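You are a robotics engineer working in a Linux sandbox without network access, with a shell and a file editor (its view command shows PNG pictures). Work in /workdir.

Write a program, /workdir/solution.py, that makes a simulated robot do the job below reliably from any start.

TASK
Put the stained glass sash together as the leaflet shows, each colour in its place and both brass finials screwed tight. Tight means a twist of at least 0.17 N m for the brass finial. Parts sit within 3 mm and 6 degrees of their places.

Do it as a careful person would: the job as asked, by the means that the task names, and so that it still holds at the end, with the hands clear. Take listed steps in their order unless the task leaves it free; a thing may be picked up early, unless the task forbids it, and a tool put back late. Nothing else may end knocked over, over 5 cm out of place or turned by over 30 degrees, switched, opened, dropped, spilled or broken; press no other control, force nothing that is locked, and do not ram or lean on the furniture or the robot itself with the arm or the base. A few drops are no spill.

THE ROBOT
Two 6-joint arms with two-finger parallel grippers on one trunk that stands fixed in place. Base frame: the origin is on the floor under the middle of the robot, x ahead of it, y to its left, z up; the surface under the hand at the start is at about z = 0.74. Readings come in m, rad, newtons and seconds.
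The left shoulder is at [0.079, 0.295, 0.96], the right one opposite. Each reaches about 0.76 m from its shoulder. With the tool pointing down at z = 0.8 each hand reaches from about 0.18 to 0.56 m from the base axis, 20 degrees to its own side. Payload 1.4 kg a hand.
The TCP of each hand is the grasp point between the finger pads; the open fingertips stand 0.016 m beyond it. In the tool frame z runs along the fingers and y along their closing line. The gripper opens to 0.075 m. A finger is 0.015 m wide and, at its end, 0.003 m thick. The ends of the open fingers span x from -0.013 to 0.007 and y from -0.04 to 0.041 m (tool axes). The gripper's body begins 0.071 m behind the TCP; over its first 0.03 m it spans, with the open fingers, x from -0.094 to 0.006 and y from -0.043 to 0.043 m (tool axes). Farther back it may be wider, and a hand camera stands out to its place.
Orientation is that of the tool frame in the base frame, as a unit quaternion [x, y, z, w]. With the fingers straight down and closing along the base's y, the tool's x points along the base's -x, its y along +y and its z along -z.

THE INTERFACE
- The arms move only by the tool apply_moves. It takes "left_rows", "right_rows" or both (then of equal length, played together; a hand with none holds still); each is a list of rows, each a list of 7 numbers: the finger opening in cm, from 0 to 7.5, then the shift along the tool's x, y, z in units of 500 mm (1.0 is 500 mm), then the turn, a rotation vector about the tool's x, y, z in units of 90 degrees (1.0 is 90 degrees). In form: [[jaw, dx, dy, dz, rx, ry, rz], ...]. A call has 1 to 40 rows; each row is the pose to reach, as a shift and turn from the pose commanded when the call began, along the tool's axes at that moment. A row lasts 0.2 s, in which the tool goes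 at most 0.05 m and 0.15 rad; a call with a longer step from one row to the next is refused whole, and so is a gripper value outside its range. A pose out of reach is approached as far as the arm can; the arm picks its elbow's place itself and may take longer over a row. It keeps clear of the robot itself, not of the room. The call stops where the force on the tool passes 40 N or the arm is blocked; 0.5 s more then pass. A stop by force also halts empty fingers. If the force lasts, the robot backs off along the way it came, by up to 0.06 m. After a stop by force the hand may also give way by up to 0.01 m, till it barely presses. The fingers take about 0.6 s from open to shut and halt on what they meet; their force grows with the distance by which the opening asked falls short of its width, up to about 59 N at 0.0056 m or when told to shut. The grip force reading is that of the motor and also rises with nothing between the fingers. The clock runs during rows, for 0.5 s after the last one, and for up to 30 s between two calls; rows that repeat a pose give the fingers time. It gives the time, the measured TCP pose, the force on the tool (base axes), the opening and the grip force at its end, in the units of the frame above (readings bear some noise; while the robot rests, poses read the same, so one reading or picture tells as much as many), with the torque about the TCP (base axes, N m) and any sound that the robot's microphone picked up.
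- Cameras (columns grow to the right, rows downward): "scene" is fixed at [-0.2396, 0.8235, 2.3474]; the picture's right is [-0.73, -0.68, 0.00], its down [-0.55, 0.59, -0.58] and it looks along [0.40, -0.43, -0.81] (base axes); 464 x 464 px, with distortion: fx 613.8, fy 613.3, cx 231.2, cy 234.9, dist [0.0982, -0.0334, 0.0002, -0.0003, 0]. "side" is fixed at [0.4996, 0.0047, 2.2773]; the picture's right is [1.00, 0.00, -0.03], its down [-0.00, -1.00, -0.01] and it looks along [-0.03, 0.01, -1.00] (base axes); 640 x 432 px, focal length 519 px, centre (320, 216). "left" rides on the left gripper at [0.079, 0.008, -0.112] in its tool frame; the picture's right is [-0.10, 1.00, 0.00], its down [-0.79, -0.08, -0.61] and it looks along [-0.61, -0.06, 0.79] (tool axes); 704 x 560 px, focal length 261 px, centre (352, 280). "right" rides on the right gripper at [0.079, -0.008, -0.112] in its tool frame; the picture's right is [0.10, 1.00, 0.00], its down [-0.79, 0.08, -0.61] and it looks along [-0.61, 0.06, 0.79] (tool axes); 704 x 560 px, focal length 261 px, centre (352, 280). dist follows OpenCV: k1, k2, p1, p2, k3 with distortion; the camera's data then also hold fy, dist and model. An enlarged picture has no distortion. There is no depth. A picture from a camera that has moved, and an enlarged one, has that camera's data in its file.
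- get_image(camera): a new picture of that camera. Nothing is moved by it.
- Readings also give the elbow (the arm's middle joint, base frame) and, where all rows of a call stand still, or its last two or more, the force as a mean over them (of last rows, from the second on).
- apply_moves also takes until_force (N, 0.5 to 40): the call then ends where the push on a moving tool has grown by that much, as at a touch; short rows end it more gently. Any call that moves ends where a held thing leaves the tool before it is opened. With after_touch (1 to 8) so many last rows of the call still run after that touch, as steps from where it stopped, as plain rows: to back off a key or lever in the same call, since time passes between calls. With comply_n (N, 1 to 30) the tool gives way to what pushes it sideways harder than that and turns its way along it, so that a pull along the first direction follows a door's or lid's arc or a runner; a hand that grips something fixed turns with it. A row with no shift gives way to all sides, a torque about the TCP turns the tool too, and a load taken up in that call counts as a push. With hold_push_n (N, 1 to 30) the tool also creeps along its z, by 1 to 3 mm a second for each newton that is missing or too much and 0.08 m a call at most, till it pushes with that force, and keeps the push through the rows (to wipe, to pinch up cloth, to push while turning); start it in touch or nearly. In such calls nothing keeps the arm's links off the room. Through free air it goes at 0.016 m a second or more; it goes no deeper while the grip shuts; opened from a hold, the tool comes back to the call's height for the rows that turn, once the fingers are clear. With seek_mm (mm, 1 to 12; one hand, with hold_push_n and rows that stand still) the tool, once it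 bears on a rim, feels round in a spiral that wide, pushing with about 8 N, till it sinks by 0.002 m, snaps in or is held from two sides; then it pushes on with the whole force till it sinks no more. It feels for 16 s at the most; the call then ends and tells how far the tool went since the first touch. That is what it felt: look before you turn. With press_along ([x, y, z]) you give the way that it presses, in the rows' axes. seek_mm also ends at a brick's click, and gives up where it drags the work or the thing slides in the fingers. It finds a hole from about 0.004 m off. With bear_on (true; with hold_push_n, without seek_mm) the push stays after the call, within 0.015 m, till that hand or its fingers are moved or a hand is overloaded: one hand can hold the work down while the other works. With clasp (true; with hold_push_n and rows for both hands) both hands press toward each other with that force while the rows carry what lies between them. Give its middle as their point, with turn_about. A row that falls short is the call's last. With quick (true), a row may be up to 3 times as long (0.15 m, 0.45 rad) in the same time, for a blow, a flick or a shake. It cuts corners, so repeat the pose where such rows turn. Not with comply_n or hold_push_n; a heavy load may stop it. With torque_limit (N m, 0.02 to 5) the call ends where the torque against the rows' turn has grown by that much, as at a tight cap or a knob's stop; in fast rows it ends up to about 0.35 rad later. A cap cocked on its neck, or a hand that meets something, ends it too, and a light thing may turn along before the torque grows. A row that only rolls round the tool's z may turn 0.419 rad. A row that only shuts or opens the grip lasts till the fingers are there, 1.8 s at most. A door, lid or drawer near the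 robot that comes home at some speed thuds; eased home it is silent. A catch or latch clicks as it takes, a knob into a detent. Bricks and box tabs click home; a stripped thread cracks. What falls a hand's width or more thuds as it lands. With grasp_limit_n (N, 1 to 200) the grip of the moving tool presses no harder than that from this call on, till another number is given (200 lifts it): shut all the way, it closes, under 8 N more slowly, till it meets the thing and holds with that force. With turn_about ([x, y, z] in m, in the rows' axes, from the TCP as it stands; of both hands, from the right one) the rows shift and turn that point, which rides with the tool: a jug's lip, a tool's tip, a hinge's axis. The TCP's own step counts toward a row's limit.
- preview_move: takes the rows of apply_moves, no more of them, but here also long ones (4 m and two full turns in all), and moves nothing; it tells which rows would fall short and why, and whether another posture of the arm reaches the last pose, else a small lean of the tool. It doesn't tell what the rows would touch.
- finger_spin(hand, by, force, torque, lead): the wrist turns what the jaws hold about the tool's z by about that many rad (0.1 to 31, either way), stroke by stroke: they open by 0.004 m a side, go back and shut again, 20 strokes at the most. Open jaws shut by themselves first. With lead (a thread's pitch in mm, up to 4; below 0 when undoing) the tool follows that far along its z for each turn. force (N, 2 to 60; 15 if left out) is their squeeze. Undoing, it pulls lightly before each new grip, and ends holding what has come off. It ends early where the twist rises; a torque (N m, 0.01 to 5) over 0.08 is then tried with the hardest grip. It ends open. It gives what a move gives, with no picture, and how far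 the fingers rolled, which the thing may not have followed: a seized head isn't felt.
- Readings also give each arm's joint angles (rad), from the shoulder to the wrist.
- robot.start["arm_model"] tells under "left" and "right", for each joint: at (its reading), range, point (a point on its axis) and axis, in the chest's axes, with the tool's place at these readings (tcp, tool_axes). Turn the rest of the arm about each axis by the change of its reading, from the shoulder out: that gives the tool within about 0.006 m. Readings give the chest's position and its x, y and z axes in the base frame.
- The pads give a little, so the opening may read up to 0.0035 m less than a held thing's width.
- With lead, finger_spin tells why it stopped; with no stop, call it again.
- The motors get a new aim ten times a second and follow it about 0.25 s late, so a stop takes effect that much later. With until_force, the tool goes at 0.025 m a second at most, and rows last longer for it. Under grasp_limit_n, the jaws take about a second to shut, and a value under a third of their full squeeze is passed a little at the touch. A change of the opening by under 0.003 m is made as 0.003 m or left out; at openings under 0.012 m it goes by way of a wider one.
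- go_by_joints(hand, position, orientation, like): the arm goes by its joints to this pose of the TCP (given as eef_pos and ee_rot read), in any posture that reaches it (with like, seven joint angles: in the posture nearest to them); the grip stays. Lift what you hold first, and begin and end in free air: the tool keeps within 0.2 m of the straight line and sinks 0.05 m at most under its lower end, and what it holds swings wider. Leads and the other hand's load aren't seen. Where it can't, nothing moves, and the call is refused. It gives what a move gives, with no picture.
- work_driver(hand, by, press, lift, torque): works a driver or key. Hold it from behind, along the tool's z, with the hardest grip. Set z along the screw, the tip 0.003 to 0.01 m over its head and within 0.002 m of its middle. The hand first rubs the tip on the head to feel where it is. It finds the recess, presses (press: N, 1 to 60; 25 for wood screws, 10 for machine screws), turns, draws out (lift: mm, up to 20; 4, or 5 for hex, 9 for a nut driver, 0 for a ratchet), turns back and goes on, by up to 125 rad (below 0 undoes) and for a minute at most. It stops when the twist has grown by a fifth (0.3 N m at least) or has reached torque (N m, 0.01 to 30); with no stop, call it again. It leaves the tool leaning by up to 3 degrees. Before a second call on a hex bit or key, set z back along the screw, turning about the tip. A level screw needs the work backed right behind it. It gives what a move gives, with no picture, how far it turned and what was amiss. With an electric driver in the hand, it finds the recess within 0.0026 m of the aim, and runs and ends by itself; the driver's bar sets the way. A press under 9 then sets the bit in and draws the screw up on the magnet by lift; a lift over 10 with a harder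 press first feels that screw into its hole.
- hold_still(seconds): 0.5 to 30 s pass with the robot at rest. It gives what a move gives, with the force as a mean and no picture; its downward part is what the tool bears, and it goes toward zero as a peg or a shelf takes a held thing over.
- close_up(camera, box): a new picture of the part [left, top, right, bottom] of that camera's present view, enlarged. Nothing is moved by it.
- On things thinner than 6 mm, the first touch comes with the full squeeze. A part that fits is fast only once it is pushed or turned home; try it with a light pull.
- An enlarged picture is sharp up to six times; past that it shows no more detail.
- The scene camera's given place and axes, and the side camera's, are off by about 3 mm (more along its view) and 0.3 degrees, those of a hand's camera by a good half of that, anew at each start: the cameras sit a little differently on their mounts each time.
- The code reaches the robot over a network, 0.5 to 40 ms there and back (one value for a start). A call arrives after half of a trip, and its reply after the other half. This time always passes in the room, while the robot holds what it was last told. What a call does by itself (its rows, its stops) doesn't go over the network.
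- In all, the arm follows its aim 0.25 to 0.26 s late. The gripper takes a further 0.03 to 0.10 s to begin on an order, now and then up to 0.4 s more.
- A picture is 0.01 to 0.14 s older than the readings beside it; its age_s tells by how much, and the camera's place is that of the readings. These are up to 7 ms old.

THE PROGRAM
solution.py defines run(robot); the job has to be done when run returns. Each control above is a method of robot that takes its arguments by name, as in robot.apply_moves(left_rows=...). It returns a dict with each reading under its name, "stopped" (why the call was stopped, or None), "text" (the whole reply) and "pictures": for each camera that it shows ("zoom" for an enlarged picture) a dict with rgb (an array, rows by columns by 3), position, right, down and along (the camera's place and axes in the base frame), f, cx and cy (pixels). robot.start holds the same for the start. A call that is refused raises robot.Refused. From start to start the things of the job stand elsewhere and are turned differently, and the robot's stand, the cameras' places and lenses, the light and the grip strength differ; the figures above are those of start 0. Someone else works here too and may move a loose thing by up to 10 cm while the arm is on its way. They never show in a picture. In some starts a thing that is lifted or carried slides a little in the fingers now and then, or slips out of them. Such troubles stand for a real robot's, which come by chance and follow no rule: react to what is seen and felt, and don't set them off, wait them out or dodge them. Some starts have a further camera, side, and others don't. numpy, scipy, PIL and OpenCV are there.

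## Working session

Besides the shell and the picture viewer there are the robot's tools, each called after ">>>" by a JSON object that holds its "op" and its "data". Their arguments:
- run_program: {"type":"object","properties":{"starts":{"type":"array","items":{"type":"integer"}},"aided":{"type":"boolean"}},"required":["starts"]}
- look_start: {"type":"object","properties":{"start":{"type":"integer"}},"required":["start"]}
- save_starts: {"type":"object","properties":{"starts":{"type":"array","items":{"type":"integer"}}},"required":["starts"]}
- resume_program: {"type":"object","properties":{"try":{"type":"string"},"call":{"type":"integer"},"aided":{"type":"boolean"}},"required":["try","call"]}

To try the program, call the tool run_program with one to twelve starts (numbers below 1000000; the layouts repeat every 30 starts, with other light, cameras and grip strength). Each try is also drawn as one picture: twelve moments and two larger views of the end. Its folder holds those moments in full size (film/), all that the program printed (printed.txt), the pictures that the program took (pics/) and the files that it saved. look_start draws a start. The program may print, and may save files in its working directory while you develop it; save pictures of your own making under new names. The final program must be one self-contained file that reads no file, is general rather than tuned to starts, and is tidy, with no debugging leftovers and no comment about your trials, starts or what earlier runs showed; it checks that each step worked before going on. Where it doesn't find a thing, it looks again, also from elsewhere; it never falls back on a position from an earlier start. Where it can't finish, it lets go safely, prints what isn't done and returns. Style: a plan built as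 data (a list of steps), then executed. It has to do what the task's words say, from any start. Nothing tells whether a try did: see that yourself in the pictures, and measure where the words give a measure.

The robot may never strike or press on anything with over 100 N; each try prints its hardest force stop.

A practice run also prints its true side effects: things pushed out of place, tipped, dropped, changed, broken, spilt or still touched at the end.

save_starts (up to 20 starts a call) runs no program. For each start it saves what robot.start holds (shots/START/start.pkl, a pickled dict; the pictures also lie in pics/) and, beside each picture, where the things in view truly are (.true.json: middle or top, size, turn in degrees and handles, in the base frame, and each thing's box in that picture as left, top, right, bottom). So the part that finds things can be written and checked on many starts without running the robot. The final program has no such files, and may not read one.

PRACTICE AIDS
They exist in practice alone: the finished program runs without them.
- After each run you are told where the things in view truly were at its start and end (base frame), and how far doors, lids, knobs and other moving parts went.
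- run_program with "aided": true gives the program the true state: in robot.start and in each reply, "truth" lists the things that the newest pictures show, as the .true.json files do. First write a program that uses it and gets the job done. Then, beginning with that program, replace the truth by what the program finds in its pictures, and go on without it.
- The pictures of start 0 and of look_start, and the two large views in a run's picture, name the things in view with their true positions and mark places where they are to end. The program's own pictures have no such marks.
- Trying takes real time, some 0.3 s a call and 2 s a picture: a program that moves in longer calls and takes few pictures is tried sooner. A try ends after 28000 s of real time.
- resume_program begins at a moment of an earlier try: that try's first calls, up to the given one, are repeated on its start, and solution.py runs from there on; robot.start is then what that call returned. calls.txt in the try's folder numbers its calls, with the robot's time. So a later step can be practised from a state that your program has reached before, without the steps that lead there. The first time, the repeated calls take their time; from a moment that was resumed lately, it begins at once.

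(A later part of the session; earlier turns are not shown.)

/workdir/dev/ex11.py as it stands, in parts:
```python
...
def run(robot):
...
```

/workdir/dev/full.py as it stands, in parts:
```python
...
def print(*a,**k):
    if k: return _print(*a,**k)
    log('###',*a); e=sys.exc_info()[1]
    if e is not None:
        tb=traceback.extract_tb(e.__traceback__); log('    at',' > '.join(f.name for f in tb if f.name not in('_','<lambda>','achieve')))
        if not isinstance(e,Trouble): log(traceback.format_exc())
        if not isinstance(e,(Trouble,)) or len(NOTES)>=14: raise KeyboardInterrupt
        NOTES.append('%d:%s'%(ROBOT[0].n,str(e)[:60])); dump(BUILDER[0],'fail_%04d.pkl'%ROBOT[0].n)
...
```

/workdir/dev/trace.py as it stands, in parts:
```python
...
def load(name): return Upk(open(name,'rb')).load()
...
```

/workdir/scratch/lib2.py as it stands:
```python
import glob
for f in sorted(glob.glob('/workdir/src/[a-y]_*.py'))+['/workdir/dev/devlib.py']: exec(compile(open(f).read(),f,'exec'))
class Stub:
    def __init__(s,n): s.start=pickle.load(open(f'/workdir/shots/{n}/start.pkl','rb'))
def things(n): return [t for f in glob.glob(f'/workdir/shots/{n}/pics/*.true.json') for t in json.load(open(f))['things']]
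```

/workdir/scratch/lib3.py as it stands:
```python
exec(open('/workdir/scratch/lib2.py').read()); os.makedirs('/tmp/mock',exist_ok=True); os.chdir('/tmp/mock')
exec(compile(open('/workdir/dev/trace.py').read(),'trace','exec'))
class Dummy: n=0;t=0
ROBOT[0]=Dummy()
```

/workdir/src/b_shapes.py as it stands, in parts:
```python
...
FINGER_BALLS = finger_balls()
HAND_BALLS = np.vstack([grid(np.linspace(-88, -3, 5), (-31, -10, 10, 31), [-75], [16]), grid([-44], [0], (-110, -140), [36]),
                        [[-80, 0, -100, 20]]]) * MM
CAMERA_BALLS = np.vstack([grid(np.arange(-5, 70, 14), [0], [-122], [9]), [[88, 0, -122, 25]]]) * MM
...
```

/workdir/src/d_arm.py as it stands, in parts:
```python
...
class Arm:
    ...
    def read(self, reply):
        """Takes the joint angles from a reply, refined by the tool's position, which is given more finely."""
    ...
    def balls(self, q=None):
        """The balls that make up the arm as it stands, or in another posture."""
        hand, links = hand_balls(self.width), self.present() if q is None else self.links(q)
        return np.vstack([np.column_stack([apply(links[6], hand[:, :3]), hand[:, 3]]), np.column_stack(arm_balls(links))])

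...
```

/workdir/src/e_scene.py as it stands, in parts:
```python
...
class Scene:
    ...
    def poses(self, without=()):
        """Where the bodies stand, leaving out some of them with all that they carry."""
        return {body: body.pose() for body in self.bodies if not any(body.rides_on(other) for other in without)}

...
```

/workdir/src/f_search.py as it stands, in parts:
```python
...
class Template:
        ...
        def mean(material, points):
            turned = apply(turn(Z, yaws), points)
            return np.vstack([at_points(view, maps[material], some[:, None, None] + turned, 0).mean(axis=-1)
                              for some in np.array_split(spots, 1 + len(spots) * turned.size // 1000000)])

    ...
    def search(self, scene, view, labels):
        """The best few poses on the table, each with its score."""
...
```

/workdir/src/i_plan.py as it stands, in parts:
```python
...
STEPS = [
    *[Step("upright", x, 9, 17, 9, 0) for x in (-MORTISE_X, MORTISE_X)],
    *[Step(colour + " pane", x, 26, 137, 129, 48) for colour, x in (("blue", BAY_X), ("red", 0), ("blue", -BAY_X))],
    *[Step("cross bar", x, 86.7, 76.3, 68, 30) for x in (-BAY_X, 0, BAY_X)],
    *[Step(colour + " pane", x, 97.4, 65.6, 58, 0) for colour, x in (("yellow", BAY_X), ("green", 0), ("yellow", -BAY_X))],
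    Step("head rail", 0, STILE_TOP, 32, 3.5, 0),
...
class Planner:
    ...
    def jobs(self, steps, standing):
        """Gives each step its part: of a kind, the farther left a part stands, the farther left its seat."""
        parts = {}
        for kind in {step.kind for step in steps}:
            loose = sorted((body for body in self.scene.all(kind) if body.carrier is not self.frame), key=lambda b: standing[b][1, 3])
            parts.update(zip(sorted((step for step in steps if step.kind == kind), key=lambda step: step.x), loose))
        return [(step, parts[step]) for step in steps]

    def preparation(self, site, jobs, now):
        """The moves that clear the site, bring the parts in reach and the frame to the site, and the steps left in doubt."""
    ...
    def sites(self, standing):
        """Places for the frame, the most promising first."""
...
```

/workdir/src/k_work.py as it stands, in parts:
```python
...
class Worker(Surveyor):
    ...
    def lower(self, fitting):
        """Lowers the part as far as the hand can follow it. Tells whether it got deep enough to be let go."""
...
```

>>> {"op": "run_program", "data": {"starts": [0,1]}}

```text
start 0: the program ran to its end; ended at 105 s after 274 calls; force stops 0; side effects: none; picture: runs/022_start0/film.png
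truly, at the start (base frame, m): sash frame middle [0.514, 0.026, 0.837], turned -90.0 degrees; upright bar middle [0.339, 0.453, 0.828], turned -82.0 degrees; upright bar middle [0.408, 0.463, 0.828], turned -82.0 degrees; blue pane middle [0.57, 0.29, 0.778], turned -81.0 degrees; red pane middle [0.584, -0.26, 0.778], turned -108.0 degrees; blue pane middle [0.47, -0.223, 0.778], turned -108.0 degrees; yellow pane middle [0.527, -0.241, 0.778], turned -108.0 degrees; green pane middle [0.689, 0.308, 0.778], turned -81.0 degrees; yellow pane middle [0.629, 0.299, 0.778], turned -81.0 degrees; cross bar middle [0.371, 0.339, 0.747], turned -109.0 degrees; cross bar middle [0.444, 0.11, 0.747], turned -98.0 degrees; cross bar middle [0.625, 0.071, 0.747], turned 34.0 degrees; head rail middle [0.359, -0.072, 0.75], turned 94.0 degrees; brass finial middle [0.377, 0.179, 0.752], turned -73.0 degrees; brass finial middle [0.615, -0.045, 0.752], turned -154.0 degrees; mullion block middle [0.374, 0.458, 0.751], turned -82.0 degrees
truly, at the end (base frame, m): sash frame middle [0.514, 0.026, 0.837], turned -90.0 degrees; upright bar middle [0.339, 0.453, 0.828], turned -82.0 degrees; upright bar middle [0.408, 0.463, 0.828], turned -82.0 degrees; blue pane middle [0.57, 0.29, 0.778], turned -81.0 degrees; red pane middle [0.584, -0.26, 0.778], turned -108.0 degrees; blue pane middle [0.47, -0.223, 0.778], turned -108.0 degrees; yellow pane middle [0.527, -0.241, 0.778], turned -108.0 degrees; green pane middle [0.689, 0.308, 0.778], turned -81.0 degrees; yellow pane middle [0.629, 0.299, 0.778], turned -81.0 degrees; cross bar middle [0.371, 0.339, 0.747], turned -109.0 degrees; cross bar middle [0.444, 0.11, 0.747], turned -98.0 degrees; cross bar middle [0.625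, 0.071, 0.747], turned 34.0 degrees; head rail middle [0.359, -0.072, 0.75], turned 94.0 degrees; brass finial middle [0.377, 0.179, 0.752], turned -73.0 degrees; brass finial middle [0.615, -0.045, 0.752], turned -154.0 degrees; pane rack middle [0.527, -0.241, 0.75], turned -108.0 degrees
250

start 1: the program ran to its end; ended at 110 s after 274 calls; force stops 0; side effects: none; picture: runs/022_start1/film.png
truly, at the start (base frame, m): sash frame middle [0.663, 0.039, 0.837], turned -59.0 degrees; upright bar middle [0.326, 0.428, 0.828], turned -103.0 degrees; upright bar middle [0.394, 0.412, 0.828], turned -103.0 degrees; blue pane middle [0.308, 0.287, 0.778], turned -90.0 degrees; red pane middle [0.489, -0.266, 0.778], turned -102.0 degrees; blue pane middle [0.372, -0.24, 0.778], turned -102.0 degrees; yellow pane middle [0.431, -0.253, 0.778], turned -102.0 degrees; green pane middle [0.428, 0.287, 0.778], turned -90.0 degrees; yellow pane middle [0.368, 0.287, 0.778], turned -90.0 degrees; cross bar middle [0.682, 0.268, 0.747], turned 8.0 degrees; cross bar middle [0.458, 0.06, 0.747], turned -138.0 degrees; cross bar middle [0.521, -0.027, 0.747], turned -85.0 degrees; head rail middle [0.304, 0.033, 0.75], turned -70.0 degrees; brass finial middle [0.613, 0.435, 0.752], turned -116.0 degrees; brass finial middle [0.433, -0.111, 0.752], turned 110.0 degrees; mullion block middle [0.36, 0.42, 0.751], turned -103.0 degrees
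truly, at the end (base frame, m): sash frame middle [0.663, 0.039, 0.837], turned -59.0 degrees; upright bar middle [0.326, 0.428, 0.828], turned -103.0 degrees; upright bar middle [0.394, 0.412, 0.828], turned -103.0 degrees; blue pane middle [0.308, 0.287, 0.778], turned -90.0 degrees; red pane middle [0.489, -0.266, 0.778], turned -102.0 degrees; blue pane middle [0.372, -0.24, 0.778], turned -102.0 degrees; yellow pane middle [0.431, -0.253, 0.778], turned -102.0 degrees; green pane middle [0.428, 0.287, 0.778], turned -90.0 degrees; yellow pane middle [0.368, 0.287, 0.778], turned -90.0 degrees; cross bar middle [0.682, 0.268, 0.747], turned 8.0 degrees; cross bar middle [0.458, 0.06, 0.747], turned -138.0 degrees; cross bar middle [0.521, -0.027, 0.747], turned -85.0 degrees; head rail middle [0.304, 0.033, 0.75], turned -70.0 degrees; brass finial middle [0.613, 0.435, 0.752], turned -116.0 degrees; brass finial middle [0.433, -0.111, 0.752], turned 110.0 degrees; mullion block middle [0.36, 0.42, 0.751], turned -103.0 degrees
250
```

```bash
cd /workdir; cat > scratch/q4.py <<'E'
exec(open('/workdir/scratch/lib2.py').read())
import re
D=sum([pickle.load(open(f,'rb')) for f in glob.glob('/workdir/runs/022_*/prev.pkl')],[])
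print(D[0][4][:600]); print([d[4][:300] for d in D if 'other arm' in d[4]][:2])
hit=[];free=[]
for hand,path,qo,gap,t in D:
    m=re.search(r'row (\d+): the arm would meet the other arm',t)
    if m: hit.append(gap[max(0,int(m.group(1))-2):int(m.group(1))].mean())
    elif 'short' not in t or 'no row' in t.lower(): free.append(gap.min())
print(len(hit),np.sort(hit).round(3)[::-1][:30]*1000); print(np.percentile(hit,[5,25,50,75,95])); print(len(free),np.sort(free)[:20]*1000)
E
OMP_NUM_THREADS=1 python scratch/q4.py
```

```text
every row is in reach
['right hand would fall short: row 38, 39, 40 (row 38: the arm would meet the other arm; short by 0.003 m and 0.0 rad; no clear posture reaches the last pose from here)', 'left hand would fall short: row 39, 40 (row 39: the arm would meet the other arm; short by 0.011 m and 0.035 rad; no clear posture reaches the last pose from here; it does with the tool turned by [-0.035, 0.227, -0.105] rad about the base axes)']
108 [65. 65. 65. 61. 60. 57. 57. 57. 56. 56. 52. 52. 51. 51. 49. 47. 45. 42. 41. 41. 39. 39. 39. 38. 38. 36. 36. 35. 35. 34.]
[-0.03 -0.01  0.02  0.04  0.06]
391 [-31.38 -27.16 -25.7  -19.06 -18.86 -18.46 -18.26 -11.43  -9.73  -8.89  -7.79  -7.35  -7.03  -6.79  -6.59  -6.56  -6.18  -3.69  -2.32  -2.05]
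```

View /tmp/m.png

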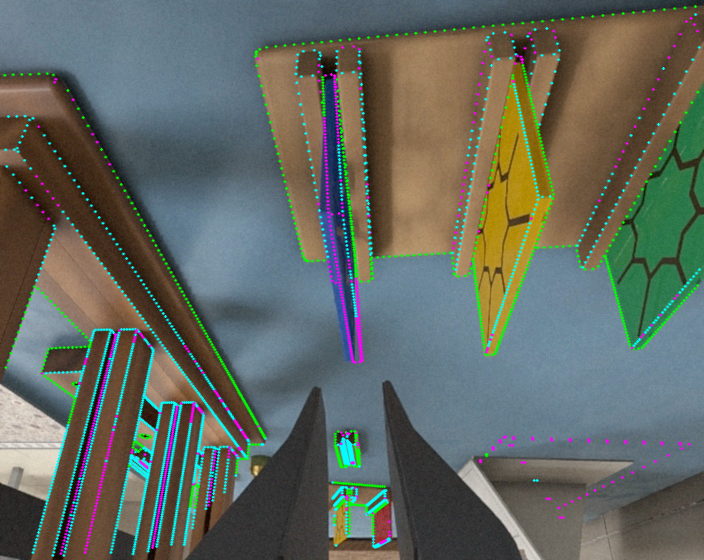

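```bash
cd /workdir; cat >> scratch/q4.py <<'E'
sc=Scene(Stub(0)); A={a.hand:a for a in sc.arms}
def groups(arm,q):
    b=arm.balls(q); n=len(FINGER_BALLS)*2; g=np.r_[[0]*n,[1]*len(HAND_BALLS),[2]*len(CAMERA_BALLS),[3]*5,[4]*7,[5]*2]; k=b[:,3]>.0065; return b[k],g[k]
names='finger body camera upper fore wrist'.split()
for hand,path,qo,gap,t in D:
    m=re.search(r'row (\d+): the arm would meet the other arm',t)
    if m and gap[int(m.group(1))-1]>.03:
        a=A[hand]; (b1,g1),(b2,g2)=groups(a,path[int(m.group(1))-1]),groups(a.other,qo); d=cdist(b1[:,:3],b2[:,:3])-b1[:,3:]-b2[:,3]
        r=sorted((d[g1==i][:,g2==j].min(),names[i],names[j]) for i in range(6) for j in range(6))
        print(' '.join('%s-%s %.0f'%(x[1],x[2],x[0]*1000) for x in r[:3]))
E
OMP_NUM_THREADS=1 python scratch/q4.py | tail -n +6
```

```text
finger-body 31 finger-finger 33 finger-wrist 40
fore-finger 32 upper-finger 42 upper-body 83
fore-finger 40 upper-finger 43 upper-body 90
finger-wrist 48 finger-body 52 finger-finger 53
wrist-body 51 fore-wrist 56 fore-fore 57
fore-wrist 51 fore-fore 52 wrist-wrist 62
finger-fore 32 finger-wrist 34 camera-wrist 34
fore-fore 49 wrist-wrist 50 body-finger 51
finger-wrist 41 finger-fore 46 finger-body 60
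finger-body 32 wrist-fore 49 body-wrist 50
finger-finger 31 finger-body 45 wrist-wrist 47
fore-wrist 50 fore-fore 53 wrist-wrist 61
wrist-finger 31 fore-finger 37 body-finger 41
body-finger 34 wrist-finger 39 fore-finger 43
finger-upper 34 finger-fore 34 body-upper 45
upper-finger 35 fore-finger 48 upper-body 90
upper-finger 30 fore-finger 34 upper-body 85
upper-finger 35 fore-finger 39 upper-body 90
upper-finger 42 fore-finger 45 upper-body 90
upper-finger 32 fore-finger 43 upper-body 88
body-fore 30 wrist-fore 32 finger-fore 41
wrist-upper 48 wrist-fore 51 fore-fore 55
camera-body 38 finger-body 44 finger-wrist 47
camera-fore 30 camera-wrist 32 finger-finger 57
camera-wrist 35 camera-body 41 finger-fore 55
fore-wrist 38 fore-fore 46 fore-body 49
finger-wrist 48 wrist-fore 50 body-fore 56
fore-wrist 36 fore-fore 45 fore-body 49
finger-fore 27 finger-wrist 27 body-fore 42
finger-wrist 48 finger-fore 58 finger-body 61
camera-wrist 12 camera-body 26 body-wrist 51
finger-fore 28 finger-wrist 46 body-fore 81
finger-body 25 body-wrist 36 finger-wrist 38
camera-camera 25 wrist-finger 44 wrist-wrist 52
```

```bash
cd /workdir; cat runs/021_start6[0-7]/log.txt runs/01[5-9]*/log.txt 2>/dev/null | grep " look " | python -c "
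import sys,re,collections,numpy as np
d=collections.defaultdict(list)
for l in sys.stdin:
    for k,v in re.findall(r'(?:look [lr]+|;) ([a-z ]+?) ([-0-9./]+) d',l): d[k].append(max(map(float,v.split('/'))))
for k,v in d.items(): print(k,len(v),np.sort(v)[:12],np.median(v))
"; grep -h "take " runs/021_start6[0-8]/log.txt | grep -v "finial\|frame" | awk '{$1=$2=$3="";print}' | cut -c1-90 | sed -n '1,24p'
```

```text
cross bar 132 [0.25 0.32 0.33 0.34 0.36 0.38 0.4  0.41 0.42 0.42 0.42 0.42] 0.55
head rail 47 [0.46 0.46 0.46 0.52 0.52 0.54 0.55 0.56 0.56 0.57 0.57 0.57] 0.64
finial 188 [0.18 0.18 0.19 0.19 0.2  0.21 0.21 0.24 0.24 0.24 0.24 0.25] 0.39
frame 302 [0.38 0.38 0.41 0.42 0.43 0.44 0.44 0.45 0.46 0.48 0.49 0.51] 0.64
upright 50 [0.43 0.45 0.45 0.48 0.5  0.5  0.51 0.52 0.53 0.54 0.54 0.55] 0.58
blue pane 76 [0.49 0.5  0.52 0.52 0.52 0.54 0.54 0.54 0.54 0.55 0.55 0.57] 0.65
red pane 37 [0.44 0.48 0.48 0.49 0.5  0.5  0.51 0.51 0.52 0.53 0.54 0.55] 0.6
yellow pane 58 [0.43 0.47 0.48 0.48 0.49 0.5  0.5  0.52 0.52 0.53 0.53 0.54] 0.6
green pane 36 [0.27 0.49 0.49 0.5  0.51 0.52 0.53 0.54 0.57 0.59 0.61 0.62] 0.645
rack 1 [0.6] 0.6
   take cross bar left hand grasp [ 9. -3. 21. -161. 28. 58.] rough at [62.6 6.6 74.7]
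   take head rail right hand grasp [-88. 0. 22. 0. 180. 0.] at [35.8 -7.6 75. ]
   at prepare > carry > take > locate
   take upright left hand grasp [ 0. 0. 115. -178. 0. 23.] at [35. 44.9 82.8]
   take upright left hand grasp [ 0. 0. 115. -176. 0. 39.] at [41.8 45.9 82.8]
   take blue pane left hand grasp [ -8. -0. 69. -174. 0. 47.] at [57.6 28.2 77.8]
   take red pane right hand grasp [-13. 0. 70. 0. 160. 0.] at [ 58.1 -26.8 77.8]
   take blue pane right hand grasp [ 8. 0. 69. 0. 150. 0.] at [ 46.7 -22.9 77.8]
   take cross bar left hand grasp [ -5. 0. 23. 0. 155. 0.] at [44.8 10.4 74.7]
   take cross bar left hand grasp [ 9. -0. 23. -178. 0. 23.] at [46.4 30.5 74.7]
   take cross bar left hand grasp [ -4. 0. 23. 0. 160. 0.] at [37.7 33.4 74.7]
   take yellow pane right hand grasp [-24. 0. 70. 0. 165. 0.] at [ 52.3 -24.9 77.8]
   take cross bar left hand grasp [ 25. -0. 22. -174. 0. 47.] at [68.1 26.4 74.7]
   take head rail right hand grasp [ -46. 0. 22. -180. 0. 0.] at [30.5 3.3 75. ]
   take upright left hand grasp [ 0. 0. 115. 0. 165. 0.] at [39.9 41.1 82.8]
   take upright left hand grasp [ 0. 0. 115. 0. 155. 0.] at [33. 42.7 82.8]
   take blue pane left hand grasp [ 4. -0. 70. -177. 0. 31.] at [31.1 28.6 77.8]
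   take red pane right hand grasp [-12. 0. 70. 0. 165. 0.] at [ 48.8 -26.9 77.8]
   take blue pane right hand grasp [ 8. 0. 69. 0. 150. 0.] at [ 37. -24.1 77.8]
   take cross bar right hand grasp [ -4. 0. 23. 0. 160. 0.] at [52.1 -2.9 74.7]
   take cross bar left hand grasp [ -9. 0. 23. 0. 165. 0.] at [45.9 5.8 74.7]
   take cross bar left hand grasp [ 4. -0. 23. -177. 0. 31.] at [36.1 51.8 74.7]
   take yellow pane left hand grasp [-24. 0. 70. 0. 165. 0.] at [37.1 28.6 77.8]
   take green pane left hand grasp [ -15. -0. 70. -178. 0. 23.] at [43.1 28.5 77.8]
```

```bash
cd /workdir; cat > scratch/q5.py <<'E'
exec(open('/workdir/scratch/lib3.py').read())
import cProfile,pstats
W=load('/workdir/runs/021_start69/state_0030.pkl'); P=W.planner; now=W.scene.poses()
site=next(filter(P.serves,P.sites(now)))
cProfile.run("P.preparation(site,P.jobs(STEPS,now),now)",'/tmp/prof'); pstats.Stats('/tmp/prof').sort_stats('cumtime').print_stats(22)
E
OMP_NUM_THREADS=1 python scratch/q5.py | cut -c1-150 | grep -v "^$"
```

```text
[0 0s w231] site (36,-3,90) bad 3 228s croR croR~ heaR finL^ finL~ finR^ fraL
Tue Dec 29 00:15:56 2026    /tmp/prof
         157866116 function calls (157693539 primitive calls) in 228.425 seconds
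   Ordered by: cumulative time
   List reduced from 276 to 22 due to restriction <22>
   ncalls  tottime  percall  cumtime  percall filename:lineno(function)
        1    0.000    0.000  228.439  228.439 {built-in method builtins.exec}
        1    0.000    0.000  228.438  228.438 <string>:1(<module>)
        1    0.000    0.000  228.438  228.438 trace:31(<lambda>)
        1    0.000    0.000  228.438  228.438 trace:78(_)
        1    0.001    0.001  228.438  228.438 /workdir/src/i_plan.py:228(preparation)
       26    0.000    0.000  226.192    8.700 /workdir/src/i_plan.py:182(errand)
       26    0.057    0.002  224.882    8.649 /workdir/src/i_plan.py:135(carrying)
       20    0.010    0.000  223.768   11.188 /workdir/src/i_plan.py:206(rack_errand)
      838    0.001    0.000  178.689    0.213 {built-in method builtins.next}
      857    0.034    0.000  178.687    0.209 /workdir/src/i_plan.py:156(<genexpr>)
     7996    1.040    0.000  178.653    0.022 /workdir/src/i_plan.py:120(level_path)
    55774   56.711    0.001  114.633    0.002 /workdir/src/e_scene.py:68(gaps)
    31648    1.707    0.000  108.126    0.003 /workdir/src/e_scene.py:83(hand_gaps)
    89886    1.063    0.000   63.623    0.001 /workdir/src/d_arm.py:63(errors)
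    29119    1.265    0.000   47.276    0.002 /workdir/src/d_arm.py:93(solve)
     3019    0.276    0.000   41.063    0.014 /workdir/src/g_grasps.py:77(reach_costs)
   121534    5.031    0.000   40.238    0.000 /workdir/src/a_geometry.py:114(chain)
    31648    0.410    0.000   33.815    0.001 /workdir/src/d_arm.py:69(links)
   782435    9.053    0.000   32.010    0.000 /workdir/src/a_geometry.py:45(turn)
    89886    4.549    0.000   28.765    0.000 /workdir/src/a_geometry.py:148(gravity_load)
     1002    0.055    0.000   27.315    0.027 /workdir/src/i_plan.py:105(fitting)
      909    0.003    0.000   25.232    0.028 /workdir/src/i_plan.py:178(fitting_cost)
```

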